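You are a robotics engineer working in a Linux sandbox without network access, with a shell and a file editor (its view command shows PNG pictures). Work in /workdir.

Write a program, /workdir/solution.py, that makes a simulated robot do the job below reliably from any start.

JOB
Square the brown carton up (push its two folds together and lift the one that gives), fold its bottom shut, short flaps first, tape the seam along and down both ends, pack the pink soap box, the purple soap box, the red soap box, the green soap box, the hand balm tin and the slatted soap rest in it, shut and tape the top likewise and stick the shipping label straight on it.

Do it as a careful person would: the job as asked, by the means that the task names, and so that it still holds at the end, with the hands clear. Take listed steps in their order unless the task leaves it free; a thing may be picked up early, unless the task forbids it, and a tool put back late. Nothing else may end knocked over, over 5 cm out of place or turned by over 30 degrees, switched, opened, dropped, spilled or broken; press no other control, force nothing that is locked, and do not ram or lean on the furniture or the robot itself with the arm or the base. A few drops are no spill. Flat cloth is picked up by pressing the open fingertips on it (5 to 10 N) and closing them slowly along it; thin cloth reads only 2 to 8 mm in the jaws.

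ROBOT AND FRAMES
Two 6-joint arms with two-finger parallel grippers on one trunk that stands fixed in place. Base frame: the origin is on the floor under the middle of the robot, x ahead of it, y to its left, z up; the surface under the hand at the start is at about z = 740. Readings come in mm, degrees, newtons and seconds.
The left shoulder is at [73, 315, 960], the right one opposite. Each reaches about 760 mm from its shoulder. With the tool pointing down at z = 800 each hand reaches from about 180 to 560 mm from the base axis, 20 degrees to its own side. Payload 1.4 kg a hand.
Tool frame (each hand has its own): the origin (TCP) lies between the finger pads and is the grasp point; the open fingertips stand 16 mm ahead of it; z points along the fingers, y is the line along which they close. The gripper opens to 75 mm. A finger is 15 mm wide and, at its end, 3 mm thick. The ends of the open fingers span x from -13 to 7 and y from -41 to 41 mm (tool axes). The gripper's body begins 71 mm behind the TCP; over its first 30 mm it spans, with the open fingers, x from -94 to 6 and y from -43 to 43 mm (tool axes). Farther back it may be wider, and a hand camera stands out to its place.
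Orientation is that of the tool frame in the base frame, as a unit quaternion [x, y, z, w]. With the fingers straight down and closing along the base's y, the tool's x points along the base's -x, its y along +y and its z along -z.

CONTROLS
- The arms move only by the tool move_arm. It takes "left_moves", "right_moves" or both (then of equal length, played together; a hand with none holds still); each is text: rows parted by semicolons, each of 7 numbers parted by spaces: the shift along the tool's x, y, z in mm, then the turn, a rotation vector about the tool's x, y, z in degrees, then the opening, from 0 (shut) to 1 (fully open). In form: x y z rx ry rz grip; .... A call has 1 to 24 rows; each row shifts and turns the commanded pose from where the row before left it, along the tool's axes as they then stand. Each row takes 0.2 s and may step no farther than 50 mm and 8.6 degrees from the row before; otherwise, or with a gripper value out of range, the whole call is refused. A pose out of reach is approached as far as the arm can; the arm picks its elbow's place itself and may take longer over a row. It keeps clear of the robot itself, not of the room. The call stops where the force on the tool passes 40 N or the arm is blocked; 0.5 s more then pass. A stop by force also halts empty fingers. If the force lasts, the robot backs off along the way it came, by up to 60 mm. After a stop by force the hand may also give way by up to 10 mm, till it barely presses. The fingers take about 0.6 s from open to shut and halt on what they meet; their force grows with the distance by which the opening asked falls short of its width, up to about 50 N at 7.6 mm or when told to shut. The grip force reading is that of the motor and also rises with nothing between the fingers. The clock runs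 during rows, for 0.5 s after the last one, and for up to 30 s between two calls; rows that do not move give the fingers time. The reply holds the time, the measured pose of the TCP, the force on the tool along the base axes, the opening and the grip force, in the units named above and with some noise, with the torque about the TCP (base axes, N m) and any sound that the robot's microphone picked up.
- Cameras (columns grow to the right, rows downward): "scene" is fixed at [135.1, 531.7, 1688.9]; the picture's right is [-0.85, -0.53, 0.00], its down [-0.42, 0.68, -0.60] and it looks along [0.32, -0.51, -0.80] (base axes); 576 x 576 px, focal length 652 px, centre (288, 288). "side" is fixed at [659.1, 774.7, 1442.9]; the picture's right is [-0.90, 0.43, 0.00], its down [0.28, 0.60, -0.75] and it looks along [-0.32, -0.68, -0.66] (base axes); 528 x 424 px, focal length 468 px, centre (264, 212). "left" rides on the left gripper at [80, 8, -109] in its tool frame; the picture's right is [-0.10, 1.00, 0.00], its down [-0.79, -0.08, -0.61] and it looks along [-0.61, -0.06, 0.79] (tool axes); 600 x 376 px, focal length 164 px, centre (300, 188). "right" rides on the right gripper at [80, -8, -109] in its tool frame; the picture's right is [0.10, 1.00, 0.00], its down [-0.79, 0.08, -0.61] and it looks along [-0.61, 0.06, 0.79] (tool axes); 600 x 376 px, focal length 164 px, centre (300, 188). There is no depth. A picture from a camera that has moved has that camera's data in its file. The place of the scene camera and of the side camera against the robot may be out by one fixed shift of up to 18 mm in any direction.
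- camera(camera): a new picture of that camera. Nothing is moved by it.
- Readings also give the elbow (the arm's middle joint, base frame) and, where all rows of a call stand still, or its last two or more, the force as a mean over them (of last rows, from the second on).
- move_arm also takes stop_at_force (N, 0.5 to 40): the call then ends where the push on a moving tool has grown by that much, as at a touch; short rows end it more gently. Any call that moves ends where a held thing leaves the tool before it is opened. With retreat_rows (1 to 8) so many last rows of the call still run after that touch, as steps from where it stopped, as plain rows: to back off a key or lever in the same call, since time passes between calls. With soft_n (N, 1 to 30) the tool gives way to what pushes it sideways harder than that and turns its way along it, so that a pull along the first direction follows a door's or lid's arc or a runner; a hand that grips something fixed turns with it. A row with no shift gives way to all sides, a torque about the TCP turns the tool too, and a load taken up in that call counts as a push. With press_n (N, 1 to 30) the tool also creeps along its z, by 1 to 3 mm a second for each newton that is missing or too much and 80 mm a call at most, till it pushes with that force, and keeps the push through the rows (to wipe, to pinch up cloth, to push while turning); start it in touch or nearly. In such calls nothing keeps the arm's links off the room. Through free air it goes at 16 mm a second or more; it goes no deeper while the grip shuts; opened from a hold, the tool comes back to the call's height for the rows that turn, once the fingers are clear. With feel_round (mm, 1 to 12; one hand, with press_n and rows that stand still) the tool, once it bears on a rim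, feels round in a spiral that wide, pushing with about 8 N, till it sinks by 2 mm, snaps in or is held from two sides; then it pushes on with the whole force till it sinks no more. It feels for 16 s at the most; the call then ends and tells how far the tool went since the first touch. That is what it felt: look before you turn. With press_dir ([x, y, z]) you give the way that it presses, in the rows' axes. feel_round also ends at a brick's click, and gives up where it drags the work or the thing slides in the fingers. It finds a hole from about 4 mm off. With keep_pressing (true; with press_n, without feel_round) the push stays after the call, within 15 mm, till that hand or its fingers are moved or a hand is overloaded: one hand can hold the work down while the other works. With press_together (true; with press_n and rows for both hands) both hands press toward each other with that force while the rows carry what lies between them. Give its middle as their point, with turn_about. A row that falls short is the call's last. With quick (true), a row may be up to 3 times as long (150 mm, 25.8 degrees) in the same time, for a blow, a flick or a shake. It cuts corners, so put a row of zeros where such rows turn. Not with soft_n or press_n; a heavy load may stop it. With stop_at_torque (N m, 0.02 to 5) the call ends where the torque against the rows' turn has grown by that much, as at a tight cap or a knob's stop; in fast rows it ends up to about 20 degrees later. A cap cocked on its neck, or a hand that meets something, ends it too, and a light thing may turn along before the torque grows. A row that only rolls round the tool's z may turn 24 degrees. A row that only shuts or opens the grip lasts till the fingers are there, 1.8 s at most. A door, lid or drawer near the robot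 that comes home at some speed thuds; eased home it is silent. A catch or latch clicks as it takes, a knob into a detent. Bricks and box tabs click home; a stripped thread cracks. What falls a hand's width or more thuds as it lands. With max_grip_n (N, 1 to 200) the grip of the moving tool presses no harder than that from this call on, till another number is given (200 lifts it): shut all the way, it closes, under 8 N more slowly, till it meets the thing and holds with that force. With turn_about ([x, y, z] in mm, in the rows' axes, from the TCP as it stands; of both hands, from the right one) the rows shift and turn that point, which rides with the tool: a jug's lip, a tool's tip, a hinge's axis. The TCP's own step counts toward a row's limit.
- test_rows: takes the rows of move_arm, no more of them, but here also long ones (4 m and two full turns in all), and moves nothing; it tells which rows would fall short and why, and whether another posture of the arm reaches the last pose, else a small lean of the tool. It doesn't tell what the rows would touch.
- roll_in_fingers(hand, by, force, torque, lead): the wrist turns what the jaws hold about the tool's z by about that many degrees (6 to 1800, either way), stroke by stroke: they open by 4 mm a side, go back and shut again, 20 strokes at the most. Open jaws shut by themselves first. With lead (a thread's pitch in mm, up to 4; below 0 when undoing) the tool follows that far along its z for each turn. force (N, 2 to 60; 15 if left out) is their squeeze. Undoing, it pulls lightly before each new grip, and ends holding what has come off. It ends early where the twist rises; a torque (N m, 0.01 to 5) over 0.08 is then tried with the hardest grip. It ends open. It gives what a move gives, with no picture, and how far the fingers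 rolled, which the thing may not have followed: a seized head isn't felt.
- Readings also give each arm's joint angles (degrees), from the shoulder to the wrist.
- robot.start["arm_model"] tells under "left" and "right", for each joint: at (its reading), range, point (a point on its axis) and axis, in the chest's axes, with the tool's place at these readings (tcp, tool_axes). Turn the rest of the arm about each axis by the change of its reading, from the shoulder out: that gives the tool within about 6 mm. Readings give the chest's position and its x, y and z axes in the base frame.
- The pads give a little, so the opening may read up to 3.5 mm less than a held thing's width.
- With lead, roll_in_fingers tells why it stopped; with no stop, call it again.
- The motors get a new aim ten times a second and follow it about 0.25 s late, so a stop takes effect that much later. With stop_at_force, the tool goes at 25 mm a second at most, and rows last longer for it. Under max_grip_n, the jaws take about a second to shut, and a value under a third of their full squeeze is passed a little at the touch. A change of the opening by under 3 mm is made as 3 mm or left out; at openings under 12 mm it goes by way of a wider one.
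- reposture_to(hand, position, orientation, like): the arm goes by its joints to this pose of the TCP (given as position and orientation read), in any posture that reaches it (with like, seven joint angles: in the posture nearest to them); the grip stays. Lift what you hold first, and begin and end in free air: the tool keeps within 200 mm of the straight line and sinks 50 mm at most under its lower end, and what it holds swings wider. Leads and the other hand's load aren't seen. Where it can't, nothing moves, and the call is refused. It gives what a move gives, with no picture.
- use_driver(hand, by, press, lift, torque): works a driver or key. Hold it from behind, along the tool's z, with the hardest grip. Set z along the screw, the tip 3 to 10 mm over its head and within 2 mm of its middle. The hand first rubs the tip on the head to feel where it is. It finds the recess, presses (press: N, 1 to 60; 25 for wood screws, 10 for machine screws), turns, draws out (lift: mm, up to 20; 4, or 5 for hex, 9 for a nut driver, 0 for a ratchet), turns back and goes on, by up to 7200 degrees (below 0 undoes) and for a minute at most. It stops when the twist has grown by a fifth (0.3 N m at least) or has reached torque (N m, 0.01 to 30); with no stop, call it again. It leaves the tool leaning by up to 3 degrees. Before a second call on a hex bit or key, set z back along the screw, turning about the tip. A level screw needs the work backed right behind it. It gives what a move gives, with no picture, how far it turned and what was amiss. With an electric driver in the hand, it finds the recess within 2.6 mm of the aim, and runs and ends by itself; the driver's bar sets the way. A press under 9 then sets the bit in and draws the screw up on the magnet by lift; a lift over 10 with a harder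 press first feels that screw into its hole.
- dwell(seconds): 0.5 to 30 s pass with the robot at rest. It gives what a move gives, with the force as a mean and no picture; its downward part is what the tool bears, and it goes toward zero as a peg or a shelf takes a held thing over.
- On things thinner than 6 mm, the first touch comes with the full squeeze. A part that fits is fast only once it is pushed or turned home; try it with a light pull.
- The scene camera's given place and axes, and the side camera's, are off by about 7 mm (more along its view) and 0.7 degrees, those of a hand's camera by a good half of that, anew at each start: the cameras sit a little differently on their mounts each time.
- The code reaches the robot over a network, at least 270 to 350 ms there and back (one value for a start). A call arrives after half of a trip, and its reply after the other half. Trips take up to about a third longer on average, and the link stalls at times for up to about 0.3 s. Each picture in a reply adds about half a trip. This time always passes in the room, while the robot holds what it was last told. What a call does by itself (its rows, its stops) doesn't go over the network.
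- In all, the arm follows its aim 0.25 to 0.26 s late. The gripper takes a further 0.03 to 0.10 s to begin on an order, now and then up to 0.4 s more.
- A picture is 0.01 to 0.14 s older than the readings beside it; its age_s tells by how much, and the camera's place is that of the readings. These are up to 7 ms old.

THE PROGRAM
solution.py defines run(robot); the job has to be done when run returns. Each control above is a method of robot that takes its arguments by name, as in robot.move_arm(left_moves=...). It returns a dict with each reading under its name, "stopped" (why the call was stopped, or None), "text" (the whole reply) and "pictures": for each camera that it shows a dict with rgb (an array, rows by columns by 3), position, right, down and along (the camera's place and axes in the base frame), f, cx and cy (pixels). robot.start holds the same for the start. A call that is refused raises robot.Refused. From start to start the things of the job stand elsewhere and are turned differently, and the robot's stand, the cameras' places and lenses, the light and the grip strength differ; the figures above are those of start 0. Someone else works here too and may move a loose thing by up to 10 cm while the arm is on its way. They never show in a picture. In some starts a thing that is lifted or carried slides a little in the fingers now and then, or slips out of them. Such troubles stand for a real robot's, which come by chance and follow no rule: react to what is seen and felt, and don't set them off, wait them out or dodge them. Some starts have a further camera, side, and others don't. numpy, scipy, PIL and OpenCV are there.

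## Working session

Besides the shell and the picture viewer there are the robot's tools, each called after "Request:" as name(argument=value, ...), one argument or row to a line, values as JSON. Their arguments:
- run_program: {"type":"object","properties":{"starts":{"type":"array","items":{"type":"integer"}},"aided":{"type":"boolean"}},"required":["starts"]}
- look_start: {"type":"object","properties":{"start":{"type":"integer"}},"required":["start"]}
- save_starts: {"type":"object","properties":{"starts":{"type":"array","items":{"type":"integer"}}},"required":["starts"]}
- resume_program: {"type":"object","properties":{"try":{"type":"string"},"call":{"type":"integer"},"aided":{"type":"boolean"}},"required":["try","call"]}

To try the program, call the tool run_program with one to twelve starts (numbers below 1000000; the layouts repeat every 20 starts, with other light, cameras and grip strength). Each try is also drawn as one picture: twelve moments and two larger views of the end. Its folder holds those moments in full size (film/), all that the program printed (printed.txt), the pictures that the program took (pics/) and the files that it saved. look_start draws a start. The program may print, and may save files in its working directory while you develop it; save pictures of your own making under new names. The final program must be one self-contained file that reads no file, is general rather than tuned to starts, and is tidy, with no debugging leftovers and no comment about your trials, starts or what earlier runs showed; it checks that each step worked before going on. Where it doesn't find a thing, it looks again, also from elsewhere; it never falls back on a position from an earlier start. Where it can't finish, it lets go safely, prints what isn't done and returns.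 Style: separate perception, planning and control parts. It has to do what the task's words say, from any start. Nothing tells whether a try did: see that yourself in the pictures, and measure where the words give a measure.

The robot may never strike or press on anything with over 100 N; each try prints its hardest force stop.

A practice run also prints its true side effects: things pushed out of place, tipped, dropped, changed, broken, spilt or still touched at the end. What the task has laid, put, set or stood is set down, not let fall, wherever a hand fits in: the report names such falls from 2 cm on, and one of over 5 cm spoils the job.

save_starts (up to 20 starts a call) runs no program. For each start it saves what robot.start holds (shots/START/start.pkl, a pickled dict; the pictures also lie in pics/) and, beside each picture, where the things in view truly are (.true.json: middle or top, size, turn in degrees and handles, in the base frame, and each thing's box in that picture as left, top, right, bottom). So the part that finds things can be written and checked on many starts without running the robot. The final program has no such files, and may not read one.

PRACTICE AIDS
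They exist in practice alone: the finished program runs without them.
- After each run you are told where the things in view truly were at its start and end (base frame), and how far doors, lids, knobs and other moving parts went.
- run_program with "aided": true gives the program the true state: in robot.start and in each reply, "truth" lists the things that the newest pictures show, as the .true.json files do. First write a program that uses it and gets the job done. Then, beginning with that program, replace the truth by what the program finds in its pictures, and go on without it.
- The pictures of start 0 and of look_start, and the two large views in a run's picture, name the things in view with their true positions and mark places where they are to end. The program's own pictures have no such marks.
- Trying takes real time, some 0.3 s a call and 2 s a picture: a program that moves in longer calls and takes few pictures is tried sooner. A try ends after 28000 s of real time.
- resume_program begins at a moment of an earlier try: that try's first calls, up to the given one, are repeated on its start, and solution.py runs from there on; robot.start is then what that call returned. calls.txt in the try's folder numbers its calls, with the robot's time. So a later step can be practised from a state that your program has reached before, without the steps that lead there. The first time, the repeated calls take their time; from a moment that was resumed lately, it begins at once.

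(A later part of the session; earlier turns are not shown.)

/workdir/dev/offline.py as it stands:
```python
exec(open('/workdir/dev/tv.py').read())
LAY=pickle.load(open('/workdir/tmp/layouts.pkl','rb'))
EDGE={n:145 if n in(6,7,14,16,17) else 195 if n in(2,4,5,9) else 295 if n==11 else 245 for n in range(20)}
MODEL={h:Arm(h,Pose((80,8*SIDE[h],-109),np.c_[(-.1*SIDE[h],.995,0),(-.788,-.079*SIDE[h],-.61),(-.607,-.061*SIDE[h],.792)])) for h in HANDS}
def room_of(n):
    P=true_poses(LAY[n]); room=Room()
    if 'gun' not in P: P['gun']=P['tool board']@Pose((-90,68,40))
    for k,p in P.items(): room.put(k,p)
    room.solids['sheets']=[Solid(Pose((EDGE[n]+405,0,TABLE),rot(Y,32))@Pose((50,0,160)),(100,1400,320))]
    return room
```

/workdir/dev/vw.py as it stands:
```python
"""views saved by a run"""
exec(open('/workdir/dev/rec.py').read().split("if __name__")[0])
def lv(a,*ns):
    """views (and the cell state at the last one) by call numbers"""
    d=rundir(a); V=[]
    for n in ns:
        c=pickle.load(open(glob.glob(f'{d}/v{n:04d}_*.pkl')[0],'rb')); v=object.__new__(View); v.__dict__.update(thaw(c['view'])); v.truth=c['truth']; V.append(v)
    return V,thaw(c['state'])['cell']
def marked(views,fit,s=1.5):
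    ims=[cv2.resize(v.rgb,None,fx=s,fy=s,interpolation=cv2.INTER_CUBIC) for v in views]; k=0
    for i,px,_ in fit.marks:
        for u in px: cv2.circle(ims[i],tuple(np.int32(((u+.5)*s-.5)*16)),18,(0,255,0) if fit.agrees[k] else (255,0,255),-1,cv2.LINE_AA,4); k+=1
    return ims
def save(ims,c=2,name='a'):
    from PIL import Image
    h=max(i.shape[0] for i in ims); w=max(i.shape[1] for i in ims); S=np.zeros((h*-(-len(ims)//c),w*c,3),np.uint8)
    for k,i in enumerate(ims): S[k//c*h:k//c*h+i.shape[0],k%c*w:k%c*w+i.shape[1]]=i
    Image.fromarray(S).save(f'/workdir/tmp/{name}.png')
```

```bash
cd /workdir; ./lg 76 '*' '== 1' | grep -v "^ push [0-9]\|^ raise\|^ level"
```

```text
#### 076_start3
== 1 square_up [36] t=93.8 real 101
 slide to (386,60,1.7)
 push at (386,60,1.7) 10
 lying (386,60,1.7) shear 2 sure 0.98
 [40] TRUE front [388.0, 60.0, 742.0] 2.0 shear 2.0
 [55] TRUE 45 front [389.0, 66.0, 770.0] 2.0 shear 2.1
 [68] TRUE 45 front [390.0, 57.0, 742.0] 3.0 shear 42.2
 [73] TRUE up (391,22,2.4) z91 up[0 -1.5 57 ] LTF=4 shear 105.1
 [76] TRUE held (392,12,-0.3) z64 up[0.1 -11 55.9] shear 122.0
 [80] TRUE over (392,39,0.9) z48 up[-0.1 -15.5 54.9] shear 135.0
 lying (390,-19,0.7) shear 91 sure 0.93
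 [85] TRUE (392,-18,0.8) z84 up[-0.1 -0.2 57 ] shear 90.7
== 2 stand_up [86] t=174.3 real 221
 tumble left to (360,0,0.0) 0.83
 [92] TRUE pinched (392,-19,0.8) z84 up[-0.8 0 57 ] BBF=-13 shear 90.1
 [94] TRUE hanging (364,6,0.5) z143 up[-57 0.5 1.1] BBF=-2 shear 89.9
 standing (365,6,-0.6) flaps [-1 -1 -2 -2] sure 0.88
 [101] TRUE (365,6,0.1) z131 up[-57 -0 -0] flaps 0 -1 -0 -0 shear 88.7
== 3 overbend_short_flaps [102] t=208.6 real 256
 flaps 15 [-3.1 -2.3 1.4] [-3.4 -0.2 2.8]
 [107] TRUE (365,6,0.2) z131 up[-57 0 0] flaps 0 -1 10 10 shear 88.7
 flaps 27 [-6.9 -4.8 4 ] [-8.2 -0.2 6 ]
 [109] TRUE (366,6,-0.1) z131 up[-57 0 0] flaps 0 -1 19 20 shear 88.8
 flaps 40 [-6.6 -4.6 8.3] [-8.1 1.3 10.5]
 [111] TRUE (366,6,-0.1) z131 up[-57 0 0] flaps 0 -1 38 38 shear 88.9
 flaps 55 [-4.3 -4.6 10 ] [-5.5 2.3 12.1]
 [113] TRUE (366,6,-0.1) z131 up[-57 0 0] flaps 0 -1 58 57 shear 88.9
 flaps 72 [-1 -3.5 7.7] [-0.8 1.5 8.8]
 [115] TRUE (366,6,-0.1) z131 up[-57 0 0] flaps 0 -1 79 77 shear 88.9
 flaps 91 [-1 -1.9 4.1] [0.2 0.3 4.2]
 [117] TRUE (366,6,-0.1) z131 up[-57 0 0] flaps 0 -1 94 92 shear 88.9
 flaps 115 [-5.1 1.1 -2.2] [-4.3 0.1 -2.3]
 [119] TRUE (366,6,-0.1) z131 up[-57 0 0] flaps 0 -1 111 109 shear 88.9
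 flaps 140 [-9.2 2.3 -3.4] [-8.4 -0.9 -3.8]
 [121] TRUE (366,6,0.1) z131 up[-57 -0 0] flaps ? ? 135 133 shear 88.9
 flaps 160.0 [-11.2 2.7 -2.6] [-11.4 -2.1 -3.2]
 [123] TRUE (366,6,0.1) z131 up[-57 -0 0] flaps ? ? 156 156 shear 88.9
 standing (366,5,0.4) flaps [0 -1 94 95] sure 0.91
 [129] TRUE (366,6,-0.1) z131 up[-57 0 0] flaps 0 -1 93 93 shear 88.9
== 4 fold_over_short_flaps [130] t=246.4 real 300
 [136] TRUE t45 (366,5,-0.4) z132 up[-57 0.1 0.2] flaps 0 44 93 93 shear None
 [139] TRUE t60 (365,6,0.3) z133 up[-57 0.3 0.7] flaps -6 58 93 93 shear None
 standing (363,4,1.0) flaps [-1 32 96 98] sure 0.84
 [146] TRUE (364,6,-0.2) z131 up[-57 0 0] flaps -1 32 93 93 shear 88.1
== 5 turn_to_tape [147] t=281.2 real 332
 taping place (415,-25,65.0)
 [154] TRUE carried (412,-26,65.3) z133 up[-57 -1 -0] flaps 0 32 93 93 shear 88.2
 [157] TRUE t35 (413,-27,64.9) z132 up[-57 -0.5 0 ] flaps 34 32 93 93 shear 87.6
 standing (410,-25,65.4) flaps [16 32 83 89] sure 0.83
 [164] TRUE (413,-27,64.9) z131 up[-57 0 -0] flaps 17 32 93 93 shear 87.6
== 6 fold_long_flaps [165] t=314.6 real 364
 flaps 25 [1 0.1 -1.1] [0.6 1.1 1.7]
 [170] TRUE (417,-20,64.7) z131 up[-57 0 0] flaps 17 32 93 93 shear 87.6
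 flaps 35 [-2.6 0.4 1 ] [-3.6 1.3 6.3]
 [172] TRUE (417,-19,64.8) z131 up[-57 -0 0] flaps 23 40 93 93 shear 87.6
 flaps 45 [-3.4 0.7 3.9] [-3.6 1.3 8.1]
 [174] TRUE (417,-19,64.7) z131 up[-57 0 0] flaps 38 52 93 93 shear 87.6
 flaps 57 [-4.4 1 7.9] [-1.8 1.4 8.8]
 [176] TRUE (417,-19,64.8) z131 up[-57 -0 0] flaps 54 65 93 93 shear 87.6
 flaps 70 [-3 2.1 5.9] [-0.1 1.3 8.3]
 [178] TRUE (418,-18,64.8) z131 up[-57 0 0] flaps 69 79 93 93 shear 87.6
 flaps 83 [-2.4 3.2 3.1] [0 0.3 4.4]
 [180] TRUE (419,-16,65.0) z131 up[-57 0 -0] flaps 82 89 93 93 shear 87.8
 flaps 95 [-8.7 4 -5 ] [-4.1 -1 -2 ]
 [182] TRUE (419,-16,64.9) z131 up[-57 -0 0] flaps 90 90 93 93 shear 87.8
 standing (423,19,55.7) flaps [53 53 86 88] sure 0.77
 [188] TRUE (428,18,55.0) z131 up[-57 0 0] flaps 53 53 93 93 shear 87.8
== 7 fetch_gun [189] t=352.1 real 404
 regrasp at (349,-341,-95.0) 1.00
 gun (400,-331,-5.3) sure 0.66 err [-2.8 0.9 -0.3] z40
 gun (349,-343,-94.6) sure 0.64 err [-2.9 -0.3 0.4] z40
== 8 tape_seam [201] t=374.7 real 427
 gun (349,-343,-94.4) sure 0.66 err [-3.3 0.4 0.6] z40
 holds at [-2.7 69.3 -9.2]
 [213] TRUE shut (427,16,55.2) z131 up[-57 -0.1 -0.1] flaps 90 90 93 93 shear 87.7
 TEXT[215] ['heard: rip']
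 [216] (-129, -43, 0, 6.5, 0) roller [0.9 -124.6 -44.2] true [-5.7 -133.5 -44.2] handle in hand [-0.6 5.1 1.9] F [0.5 -8.1 -3.4] w22.0
 TEXT[217] ['heard: rip']
 [218] (-129, -15, 0, 5, 2) roller [3.3 -126 -10.8] true [-0.8 -132.8 -11.1] handle in hand [-0 5.1 2 ] F [-0.8 -3.1 -5.3] w21.8
 TEXT[219] ['heard: rip']
 [220] (-107, 14, 0, 1.5, -5) roller [-0.9 -95.5 12.9] true [-4.2 -97.3 15.4] handle in hand [-2.5 2.6 1.3] F [-0.9 -0.3 0.4] w22.0
 TEXT[221] ['heard: rip, rip']
 [222] (-34, 14, 3, 1.5, -8) roller [0.3 -25.9 12.4] true [-1.7 -28.8 15 ] handle in hand [-2.7 1.6 1.4] F [1 -1.8 4.2] w21.8
 [226] TRUE beside (427,17,55.1) z131 up[-57 -0.1 -0.1] flaps 90 90 93 93 shear 87.7
 TEXT[227] ['heard: rip, rip, rip']
 [228] (78, 14, 42, 1.5, -8) roller [3.9 83.5 12.8] true [0.9 81.1 16.3] handle in hand [-1.8 -1.2 2 ] F [-0.5 -1.4 3 ] w21.8
 TEXT[229] ['heard: rip, rip']
 [230] (115, -20, 45, -4, -2) roller [-2.5 117 -25.8] true [-4.5 122.4 -26.1] handle in hand [-3.7 -6.4 2.6] F [0.1 2.6 -2.6] w22.0
 TEXT[231] ['heard: rip']
 [232] (115, -46, 46, -5, -2) roller [-1.9 116.8 -51.6] true [-4.1 122.1 -51.9] handle in hand [-3.7 -5.7 2.4] F [0.7 3.8 -2.3] w21.8
 TEXT[233] ['heard: snap']
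 [234] (115, -46, 34, -4, 0) roller [1.7 118.4 -47.6] true [-2.5 126.7 -50 ] handle in hand [-2.3 -7.1 1.3] F [2.8 7.8 -2.9] w22.0
 TEXT[236] ['left hand out of reach, approached as far as the arm can: row 4 (row 4: joint 4 at its end (1 is at the shoulder); short by 12.0 mm and 1.0 degrees)']
!! [236] Trouble('a move ended early (out of reach)') ['tape_seam:1894', 'go:1359', 'move:1355']
 [237] TRUE fail (426,16,55.0) z131 up[-57 -0.1 -0.1] flaps 90 90 93 93 shear 87.8
#### 076_start37
== 1 square_up [36] t=91.8 real 101
 slide to (368,60,-9.0)
 lying (287,27,-6.2) shear 2 sure 0.81
 [40] TRUE shear 2.0
 lying (360,58,-10.4) shear 2 sure 0.96
 [46] TRUE shear 2.0
 slide to (360,58,-10.4)
 push at (383,54,-10.4) 20
 lying (359,58,-10.4) shear 3 sure 0.89
 [50] TRUE front [362.0, 58.0, 742.0] -10.0 shear 2.0
 [65] TRUE 45 front [365.0, 53.0, 742.0] -9.0 shear 42.4
 [70] TRUE up (359,24,-9.4) z91 up[-1.1 -0 57 ] LTF=2 shear 106.5
 [73] TRUE held (356,15,-12.0) z64 up[-0 -10.9 55.9] shear 121.2
 [77] TRUE over (361,36,-13.4) z53 up[0.3 -20.6 53.2] shear 135.0
 lying (347,-19,-11.2) shear 91 sure 0.86
 [82] TRUE (350,-18,-10.8) z84 up[-0.1 -0.2 57 ] shear 90.6
== 2 stand_up [83] t=169.8 real 209
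 lying (374,-24,-12.3) shear 89 sure 0.86
 [90] TRUE (377,-25,-11.8) z84 up[0 0.2 57 ] shear 89.6
 tumble right to (375,0,-6.0) 0.93
 [95] TRUE pinched (378,-24,-12.5) z84 up[-0.1 -0 57 ] BBF=-19 shear None
 [97] TRUE hanging (381,1,-7.1) z136 up[-56.9 -0.6 2.5] BBF=-5 shear None
 standing (380,4,-7.4) flaps [-2 -4 -1 -0] sure 0.77
 [104] TRUE (381,4,-6.8) z131 up[-57 0 0] flaps 0 -4 -0 -0 shear 88.3
== 3 overbend_short_flaps [105] t=221.4 real 255
 flaps 15 [-5.5 0.1 -1.4] [-5.4 -1.1 6.2]
 [110] TRUE (381,4,-6.7) z131 up[-57 -0 0] flaps 0 -4 8 7 shear 88.3
 flaps 27 [-8.7 -0.8 1.7] [-11.3 0.7 11.5]
 [112] TRUE (380,4,-7.0) z132 up[-57 -0.2 -0 ] flaps 0 -4 18 20 shear 89.0
 flaps 40 [-8.2 -1.2 6.5] [-9.4 3 15.7]
 [114] TRUE (380,4,-7.2) z131 up[-57 0 0] flaps 0 -4 39 38 shear 89.1
 flaps 55 [-6.9 -1.8 8.5] [-5.3 4.2 16.7]
 [116] TRUE (380,4,-7.1) z131 up[-57 0 0] flaps 0 -4 60 56 shear 89.1
 flaps 72 [-3.2 -1.2 7.3] [0.3 3 12.6]
 [118] TRUE (381,4,-7.0) z131 up[-57 0 0] flaps 0 -4 81 78 shear 89.1
 flaps 91 [-1.5 -0 4 ] [2 1.4 7.2]
 [120] TRUE (381,4,-7.0) z131 up[-57 0 0] flaps 0 -4 95 94 shear 89.1
 flaps 115 [-5.8 1.2 -1.4] [-1 -0.8 -0.7]
 [122] TRUE (381,4,-7.0) z131 up[-57 0 0] flaps 0 -4 113 110 shear 89.1
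 flaps 140 [-9.4 1.9 -2 ] [-5.8 -2.3 -3.4]
 [124] TRUE (381,4,-6.8) z131 up[-57 0 0] flaps ? ? 135 134 shear 89.0
 flaps 160.0 [-11.5 1.5 -0.2] [-7.9 -2.7 -4.5]
 [126] TRUE (381,4,-6.8) z131 up[-57 0 0] flaps ? ? 158 156 shear 89.0
 standing (379,3,-6.9) flaps [0 -6 95 92] sure 0.94
 [132] TRUE (381,4,-7.0) z131 up[-57 0 0] flaps 0 -4 94 93 shear 89.0
== 4 fold_over_short_flaps [133] t=258.5 real 297
 [139] TRUE t45 (379,5,-7.1) z132 up[-57 -0 0.2] flaps 0 44 94 93 shear None
 [142] TRUE t60 (379,4,-7.0) z132 up[-57 0.4 0.1] flaps -4 59 94 93 shear None
 standing (377,4,-6.6) flaps [-1 33 95 92] sure 0.91
 [149] TRUE (379,5,-7.3) z131 up[-57 0 0] flaps -1 33 94 93 shear 88.3
== 5 turn_to_tape [150] t=293.3 real 331
 taping place (415,-25,65.0)
 [157] TRUE carried (415,-26,65.1) z132 up[-57 -0.2 -0 ] flaps 1 33 94 93 shear 87.8
 [160] TRUE t35 (415,-26,65.0) z131 up[-57 -0 0] flaps 34 33 94 93 shear 87.6
 standing (413,-24,65.4) flaps [16 33 84 89] sure 0.81
 [167] TRUE (416,-27,64.7) z131 up[-57 0.1 -0.1] flaps 17 33 94 93 shear 88.3
== 6 fold_long_flaps [168] t=325.7 real 366
 flaps 25 [-0.1 0.8 -2.1] [-0.6 -0.8 5.8]
 [173] TRUE (419,-22,64.9) z131 up[-57 0.1 -0.1] flaps 17 33 94 93 shear 88.1
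 flaps 35 [-4.3 1.8 -1.1] [-4.2 0.6 10.4]
 [175] TRUE (420,-18,64.9) z131 up[-57 0.1 -0.1] flaps 22 39 94 93 shear 87.7
 flaps 45 [-4.7 2.9 2.1] [-4.9 1.2 11.6]
 [177] TRUE (420,-18,64.7) z131 up[-57 0.1 -0.1] flaps 37 53 94 93 shear 87.8
 flaps 57 [-5.6 4 6.4] [-2.9 1.6 11.2]
 [179] TRUE (420,-18,64.7) z131 up[-57 0.1 -0.1] flaps 54 66 94 93 shear 87.8
 flaps 70 [-4.5 5 6.1] [0.1 1.9 10.5]
 [181] TRUE (420,-18,64.9) z131 up[-57 0.1 -0.1] flaps 72 79 94 93 shear 87.6
 flaps 83 [-4.4 5.6 3.7] [1.4 0.4 6.9]
 [183] TRUE (421,-17,65.2) z131 up[-57 0.1 -0.1] flaps 85 89 94 93 shear 87.9
 flaps 95 [-11 4.8 -3.8] [-3.4 -2.7 -1.5]
 [185] TRUE (421,-18,65.0) z131 up[-57 0.1 -0.1] flaps 90 90 94 93 shear 87.9
 standing (416,-17,66.0) flaps [52 53 87 88] sure 0.87
 [191] TRUE (420,-19,65.2) z131 up[-57 0.1 -0.1] flaps 53 53 94 93 shear 87.9
== 7 fetch_gun [192] t=362.4 real 407
 regrasp at (240,-328,-95.0) 1.00
 gun (287,-321,-8.9) sure 0.69 err [-3.9 -0.6 1.1] z40
 gun (238,-333,-95.0) sure 0.66 err [-2.3 -0.4 -0 ] z40
== 8 tape_seam [204] t=384.8 real 434
 gun (237,-332,-94.5) sure 0.81 err [-2.6 1.1 0.5] z40
 holds at [0.2 66.3 -8.5]
 [216] TRUE shut (420,-20,65.1) z131 up[-57 -0 -0.1] flaps 90 90 94 93 shear 87.8
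 TEXT[218] ['heard: rip']
 [219] (-129, -43, 0, 6.5, 0) roller [-1.7 -126.6 -44.2] true [-8.9 -133.5 -42 ] handle in hand [-2.5 4.8 5.5] F [-0.7 -5.3 -4.1] w22.0
 TEXT[220] ['heard: rip']
 [221] (-129, -15, 0, 5, 2) roller [1.4 -127.7 -13 ] true [-7.4 -134.4 -11.1] handle in hand [-2.3 4.9 4.9] F [-2.7 1.6 -7 ] w22.0
 TEXT[222] ['heard: rip']
 [223] (-107, 14, 0, 1.5, -5) roller [-3.1 -93.7 11.5] true [-11.1 -95.8 15.1] handle in hand [-3.5 3.1 4.4] F [1.5 -3.4 2.4] w22.0
 TEXT[224] ['heard: rip, rip']
 [225] (-34, 14, 3, 1.5, -8) roller [-0.5 -27.4 10.6] true [-7.1 -28.8 15.2] handle in hand [-4.5 1.9 4.4] F [0.6 -2.7 5.6] w22.0
 [229] TRUE beside (420,-20,65.1) z131 up[-57 -0 -0.1] flaps 90 90 94 93 shear 87.8
 TEXT[230] ['heard: rip, rip, rip, rip']
 [231] (78, 14, 42, 1.5, -8) roller [2.7 82.8 12.1] true [-3.8 84.8 15.1] handle in hand [-3.7 -0.1 4.5] F [1.6 -0.6 2.9] w22.0
 TEXT[232] ['heard: rip']
 [233] (115, -20, 45, -4, -2) roller [-7.7 115.7 -28.4] true [-13.8 122.1 -27.6] handle in hand [-4.9 -3.8 5.4] F [-0.1 3.7 -2.1] w22.0
 TEXT[234] ['heard: rip']
 [235] (115, -46, 46, -5, -2) roller [-6.5 115.3 -52.3] true [-11.8 122.6 -52 ] handle in hand [-5.2 -4.3 5.8] F [-0.8 5.1 -1.6] w21.8
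 TEXT[236] ['heard: snap']
 [237] (115, -46, 34, -4, 0) roller [-2.5 118 -50 ] true [-10.2 127.1 -50.2] handle in hand [-4.1 -3.9 5.1] F [-3 3 -7.3] w22.0
 gun (238,-329,-94.9) sure 0.69 err [-2.8 0.9 0.1] z40
 standing (416,-19,66.2) flaps [86 83 84 90] sure 0.81
 [250] TRUE (420,-20,65.4) z131 up[-57 -0 0] flaps 90 90 94 93 shear 87.8
== 9 turn_on_end [251] t=481.1 real 574
 turning place (400,0,75.0)
 clamped [80.7 -4.4 130.8] [-81.2 2.5 123.6]
 [256] TRUE clamped (421,-19,64.7) z132 up[-57 0.1 0.6] flaps 90 90 94 93 shear None
 turned [85 -1.8 137.3] [-79.2 -5.9 140.5]
 [259] TRUE turned (403,4,74.7) z144 up[5.9 56.7 0.1] RBF=94 shear None
!! [265] PicklingError("Can't pickle <class '<run_path>.CartonOnEnd'>: import of module '<run_path>' failed") ['turn_on_end:1925', 'roll_over:1921', 'look_at_carton:1499', 'look_for:1441', 'look:1436', 'view:1430', 'keep
 [266] TRUE fail (397,3,74.3) z113 up[-0.1 57 1 ] shear 87.8
#### 076_start4
== 1 square_up [36] t=92.8 real 99
 slide to (369,150,-0.0)
 push at (369,150,-0.0) 28
 lying (369,149,-0.1) shear 2 sure 0.94
 [40] TRUE front [372.0, 150.0, 742.0] 0.0 shear 2.0
 [55] TRUE 45 front [376.0, 145.0, 742.0] 3.0 shear 45.4
 [60] TRUE up (375,40,0.8) z92 up[0 -1.2 57 ] LTF=4 shear 105.8
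 [63] TRUE held (374,31,-2.2) z64 up[-0 -10.8 56 ] shear 121.0
 [67] TRUE over (375,62,-0.4) z54 up[-1.4 -13.7 55.3] shear 135.0
 lying (371,-1,-2.0) shear 91 sure 0.91
 [72] TRUE (374,-0,-1.7) z84 up[-0 -0.2 57 ] shear 90.5
== 2 stand_up [73] t=153.4 real 188
 tumble right to (330,0,6.0) 1.00
 [79] TRUE pinched (373,1,-2.2) z84 up[-0 -0.5 57 ] BBF=-19 shear 91.4
 [81] TRUE hanging (336,5,5.4) z138 up[-56.9 -0.6 3.8] BBF=-6 shear 88.2
 standing (332,1,5.3) flaps [-3 -3 -1 -1] sure 0.84
 [88] TRUE (332,4,5.4) z131 up[-57 0 0] flaps 0 -4 -0 -0 shear 88.6
== 3 overbend_short_flaps [89] t=191.2 real 227
 flaps 15 [-4.7 -1.6 1.6] [-2.8 0.6 2.4]
 [94] TRUE (332,4,5.4) z131 up[-57 0 0] flaps 0 -4 8 9 shear 88.7
 flaps 27 [-9.3 -4.6 5 ] [-6.4 1 4.7]
 [96] TRUE (333,4,5.3) z131 up[-57 -0 0] flaps 0 -4 18 19 shear 88.7
 flaps 40 [-8.3 -4.4 9.9] [-7.5 1.9 9.8]
 [98] TRUE (333,4,5.3) z131 up[-57 -0 0] flaps 0 -4 34 38 shear 88.7
 flaps 55 [-5.3 -4.1 10.7] [-4.6 2.4 11.5]
 [100] TRUE (333,4,5.3) z131 up[-57 -0 0] flaps 0 -4 57 57 shear 88.7
 flaps 72 [-1.9 -2.8 7.7] [-0.8 1.8 9 ]
 [102] TRUE (334,4,5.2) z131 up[-57 0 0] flaps 0 -4 77 76 shear 88.7
 flaps 91 [-1.8 -0.6 3.4] [0.1 0.6 4.5]
 [104] TRUE (334,4,5.4) z131 up[-57 0 0] flaps 0 -4 93 90 shear 88.7
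 flaps 115 [-6 2 -2.3] [-3.6 -0.5 -2 ]
 [106] TRUE (334,4,5.4) z131 up[-57 0 0] flaps 0 -4 112 108 shear 88.7
 flaps 140 [-10 3.2 -3.1] [-7 -1.3 -3.6]
 [108] TRUE (334,3,5.7) z131 up[-57 0 -0] flaps ? ? 138 131 shear 88.7
 flaps 160.0 [-12.1 3.6 -2.5] [-9.3 -1.3 -3.3]
 [110] TRUE (334,3,5.7) z131 up[-57 0 -0] flaps ? ? 159 154 shear 88.7
 standing (333,2,5.4) flaps [0 -5 92 91] sure 0.90
 [116] TRUE (334,4,5.4) z131 up[-57 0 0] flaps 0 -4 95 92 shear 88.7
== 4 fold_over_short_flaps [117] t=228.4 real 268
 [123] TRUE t45 (332,3,5.0) z132 up[-57 0 0.2] flaps 0 44 95 92 shear None
 [126] TRUE t60 (332,4,5.2) z132 up[-57 -0 0.8] flaps -7 59 95 92 shear None
 standing (332,1,5.8) flaps [-2 33 92 96] sure 0.81
 [133] TRUE (332,5,5.1) z131 up[-57 -0 0] flaps -1 32 95 92 shear 88.0
== 5 turn_to_tape [134] t=263.1 real 305
 taping place (415,5,65.0)
 [141] TRUE carried (416,5,64.4) z131 up[-57 0 0] flaps 1 32 95 92 shear 87.6
 [144] TRUE t35 (417,5,64.9) z132 up[-57 -0 -0.1] flaps 34 32 95 92 shear 88.0
 standing (412,5,65.5) flaps [17 33 84 89] sure 0.79
 [151] TRUE (416,5,64.7) z131 up[-57 0.1 -0.1] flaps 17 32 95 92 shear 87.6
== 6 fold_long_flaps [152] t=297.5 real 339
 flaps 25 [-0.7 -0.6 -0.9] [0.9 0.4 1.6]
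 [157] TRUE (418,10,64.6) z131 up[-57 0.1 -0.1] flaps 17 32 95 92 shear 87.6
 flaps 35 [-3.4 -0.8 1.4] [-2.2 0.8 7 ]
 [159] TRUE (419,12,64.8) z131 up[-57 0.1 -0.1] flaps 21 40 95 92 shear 87.6
 flaps 45 [-4.6 -0.8 4.5] [-3 1.5 9.3]
 [161] TRUE (420,13,64.7) z131 up[-57 0.1 -0.1] flaps 35 51 95 92 shear 87.6
 flaps 57 [-4.4 -0 7.9] [-1.1 2.2 9.8]
 [163] TRUE (420,13,64.7) z131 up[-57 0.1 -0.1] flaps 52 65 95 92 shear 87.6
 flaps 70 [-3.7 1.3 6.8] [0.8 2.4 8.2]
 [165] TRUE (421,15,64.9) z131 up[-57 0 -0] flaps 67 77 95 92 shear 87.8
 flaps 83 [-3.6 2.8 4 ] [0.9 1.5 4.1]
 [167] TRUE (423,17,65.4) z131 up[-57 -0 0] flaps 80 87 95 92 shear 88.1
 flaps 95 [-8.5 2.6 -3.2] [-3.4 -0.6 -3.1]
 [169] TRUE (422,16,65.4) z131 up[-57 -0 -0] flaps 90 90 95 92 shear 88.1
 standing (430,45,57.6) flaps [54 52 86 89] sure 0.88
 [175] TRUE (434,46,57.2) z131 up[-57 0 0] flaps 53 51 95 92 shear 88.0
== 7 fetch_gun [176] t=332.7 real 374
 regrasp at (276,-271,-65.0) 1.00
 gun (319,-235,0.6) sure 0.74 err [-2.4 -1.4 0.6] z40
 TEXT[183] ['stopped in row 4 (right hand): the force on the tool passed its limit at 48 N (the readings are from after the stop); the commanded pose is now the measured one']
!! [183] Trouble('a move ended early (stopped in row 4 (right hand): the force on the tool passed its limit at 48 N (the readings are from after the stop); the commanded pose is now the measured one)') ['fetch_gun:1829',
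 [184] TRUE fail (433,46,56.8) z131 up[-57 0.1 -0 ] flaps 53 51 ? 92 shear 88.0
```

```bash
cd /workdir; python3 dev/rec.py 76_3 181 187; python3 dev/rec.py 76_37 184 189;  python3 dev/rec.py 76_37 204 212 r; cat > tmp/t1.py <<'E'
exec(open('/workdir/dev/vw.py').read())
V,c=lv('76_37',249,250); V2,c=lv('76_37',190,191)
save([v.rgb for v in V2+V])
E
python3 tmp/t1.py
```

```text
181 l t332.8 [414.4 -19.  189.1] aim+ [ -0.1  10.5 -10.5] F [ 0.8 -0.3  7.7] w 49.9 
181 r t332.8 [407.8 -34.3 186.5] aim+ [-3.7 -4.2 -5.4] F [-0.6  1.   3.6] w 49.5 
183 l t342.2 [414.2 -19.2 189.2] aim+ [  0.1  10.7 -10.5] F [0.5 0.7 7.7] w 49.9 
183 r t342.2 [408.1 -33.6 186.3] aim+ [-4.  -5.  -5.3] F [-1.  -1.7  5.3] w 49.5 
184 l t344.4 [446.6  53.8 253.8] aim+ [0.2 0.6 1.9] F [-3.  -0.2 -2.1] w 50.2 
184 r t344.4 [ 373.9 -101.3  252.7] aim+ [-0.1 -2.7  2.8] F [-0.2  1.3 -1.8] w 49.5 
185 l t347.9 [363.3  49.1 352.6] aim+ [-0.5  2.5 -0.9] F [-2.3  1.6 -2.3] w 0.0 
185 r t347.9 [ 373.9 -101.3  252.9] aim+ [-0.1 -2.7  2.6] F [ 0.5  0.5 -0.3] w 49.5 
186 l t349.6 [363.3  49.  353. ] aim+ [-0.5  2.7 -1.3] F [ 0.3  0.5 -0.2] w 0.0 
186 r t349.6 [342.9 -73.2 351.3] aim+ [-0.   0.5  2.2] F [-1.8 -2.2 -2.2] w 0.0 
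184 l t343.5 [415.4 -17.1 189.7] aim+ [ -0.8   9.5 -13.1] F [-0.9  0.9  8.5] w 50.2 
184 r t343.5 [414.1 -32.5 187.3] aim+ [-6.1 -3.4 -5. ] F [-0.1  0.3  4.4] w 49.5 
186 l t352.8 [415.2 -17.3 189.8] aim+ [ -0.6   9.7 -13.2] F [-0.8  1.2  8.3] w 50.2 
186 r t352.8 [414.1 -32.  187.3] aim+ [-6.1 -3.9 -5. ] F [-0.6 -0.1  5. ] w 49.5 
187 l t354.8 [448.5  54.  258.2] aim+ [ 0.9  0.7 -2.6] F [-0.8  0.6 -1.9] w 50.2 
187 r t354.8 [ 377.9 -103.6  250.7] aim+ [-1.4 -0.   4.8] F [0.  0.8 0. ] w 49.5 
188 l t357.9 [349.3  28.9 356.5] aim+ [-1.1  1.5 -2.7] F [-1.4  1.5 -2.1] w 0.0 
188 r t357.9 [ 378.  -103.5  250.8] aim+ [-1.5 -0.1  4.7] F [ 0.1  0.3 -0.4] w 49.5 
189 l t360.0 [349.3  28.9 356.7] aim+ [-1.1  1.6 -2.9] F [ 0.   0.4 -0.9] w 0.0 
189 r t360.0 [ 322.9 -101.5  329.7] aim+ [-2.3  2.4  4.1] F [ 0.7  0.3 -0.4] w 0.0 
204 r t384.8 [ 240.1 -350.7  124.9] aim+ [-2.3  3.1  5.1] F [ 0.3  0.2 -0.9] w 65.3 
205 r t390.5 [ 229.8 -381.1  116.2] aim+ [-0.7  1.7  2.9] F [-0.4 -0.8 -1.1] w 65.3 
206 r t393.7 [ 234.6 -384.7  126.6] aim+ [-1.1  2.4  3.9] F [ 0.8 -0.4  0.4] w 65.3 
208 r t396.4 [ 233.8 -384.1   16.2] aim+ [-0.2  3.3  4.4] F [-0.6  0.4  0.7] w 65.3 
209 r t397.9 [ 233.6 -383.9   16.3] aim+ [-0.1  3.1  4.3] F [0.9 1.7 2.3] w 22.0 
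210 r t400.2 [ 234.  -384.2  128.6] aim+ [ 0.6 -5.7  8.4] F [-1.1 -0.6 -6.1] w 21.8 
211 r t406.0 [ 400.7 -228.4  223.4] aim+ [2.6 4.7 7.1] F [ 2.6 -0.5 -3.2] w 21.8 
212 r t408.4 [ 489.8 -238.6  345.6] aim+ [ 1.3  5.  15.1] F [ 0.2 -0.6 -3.8] w 21.8 
```

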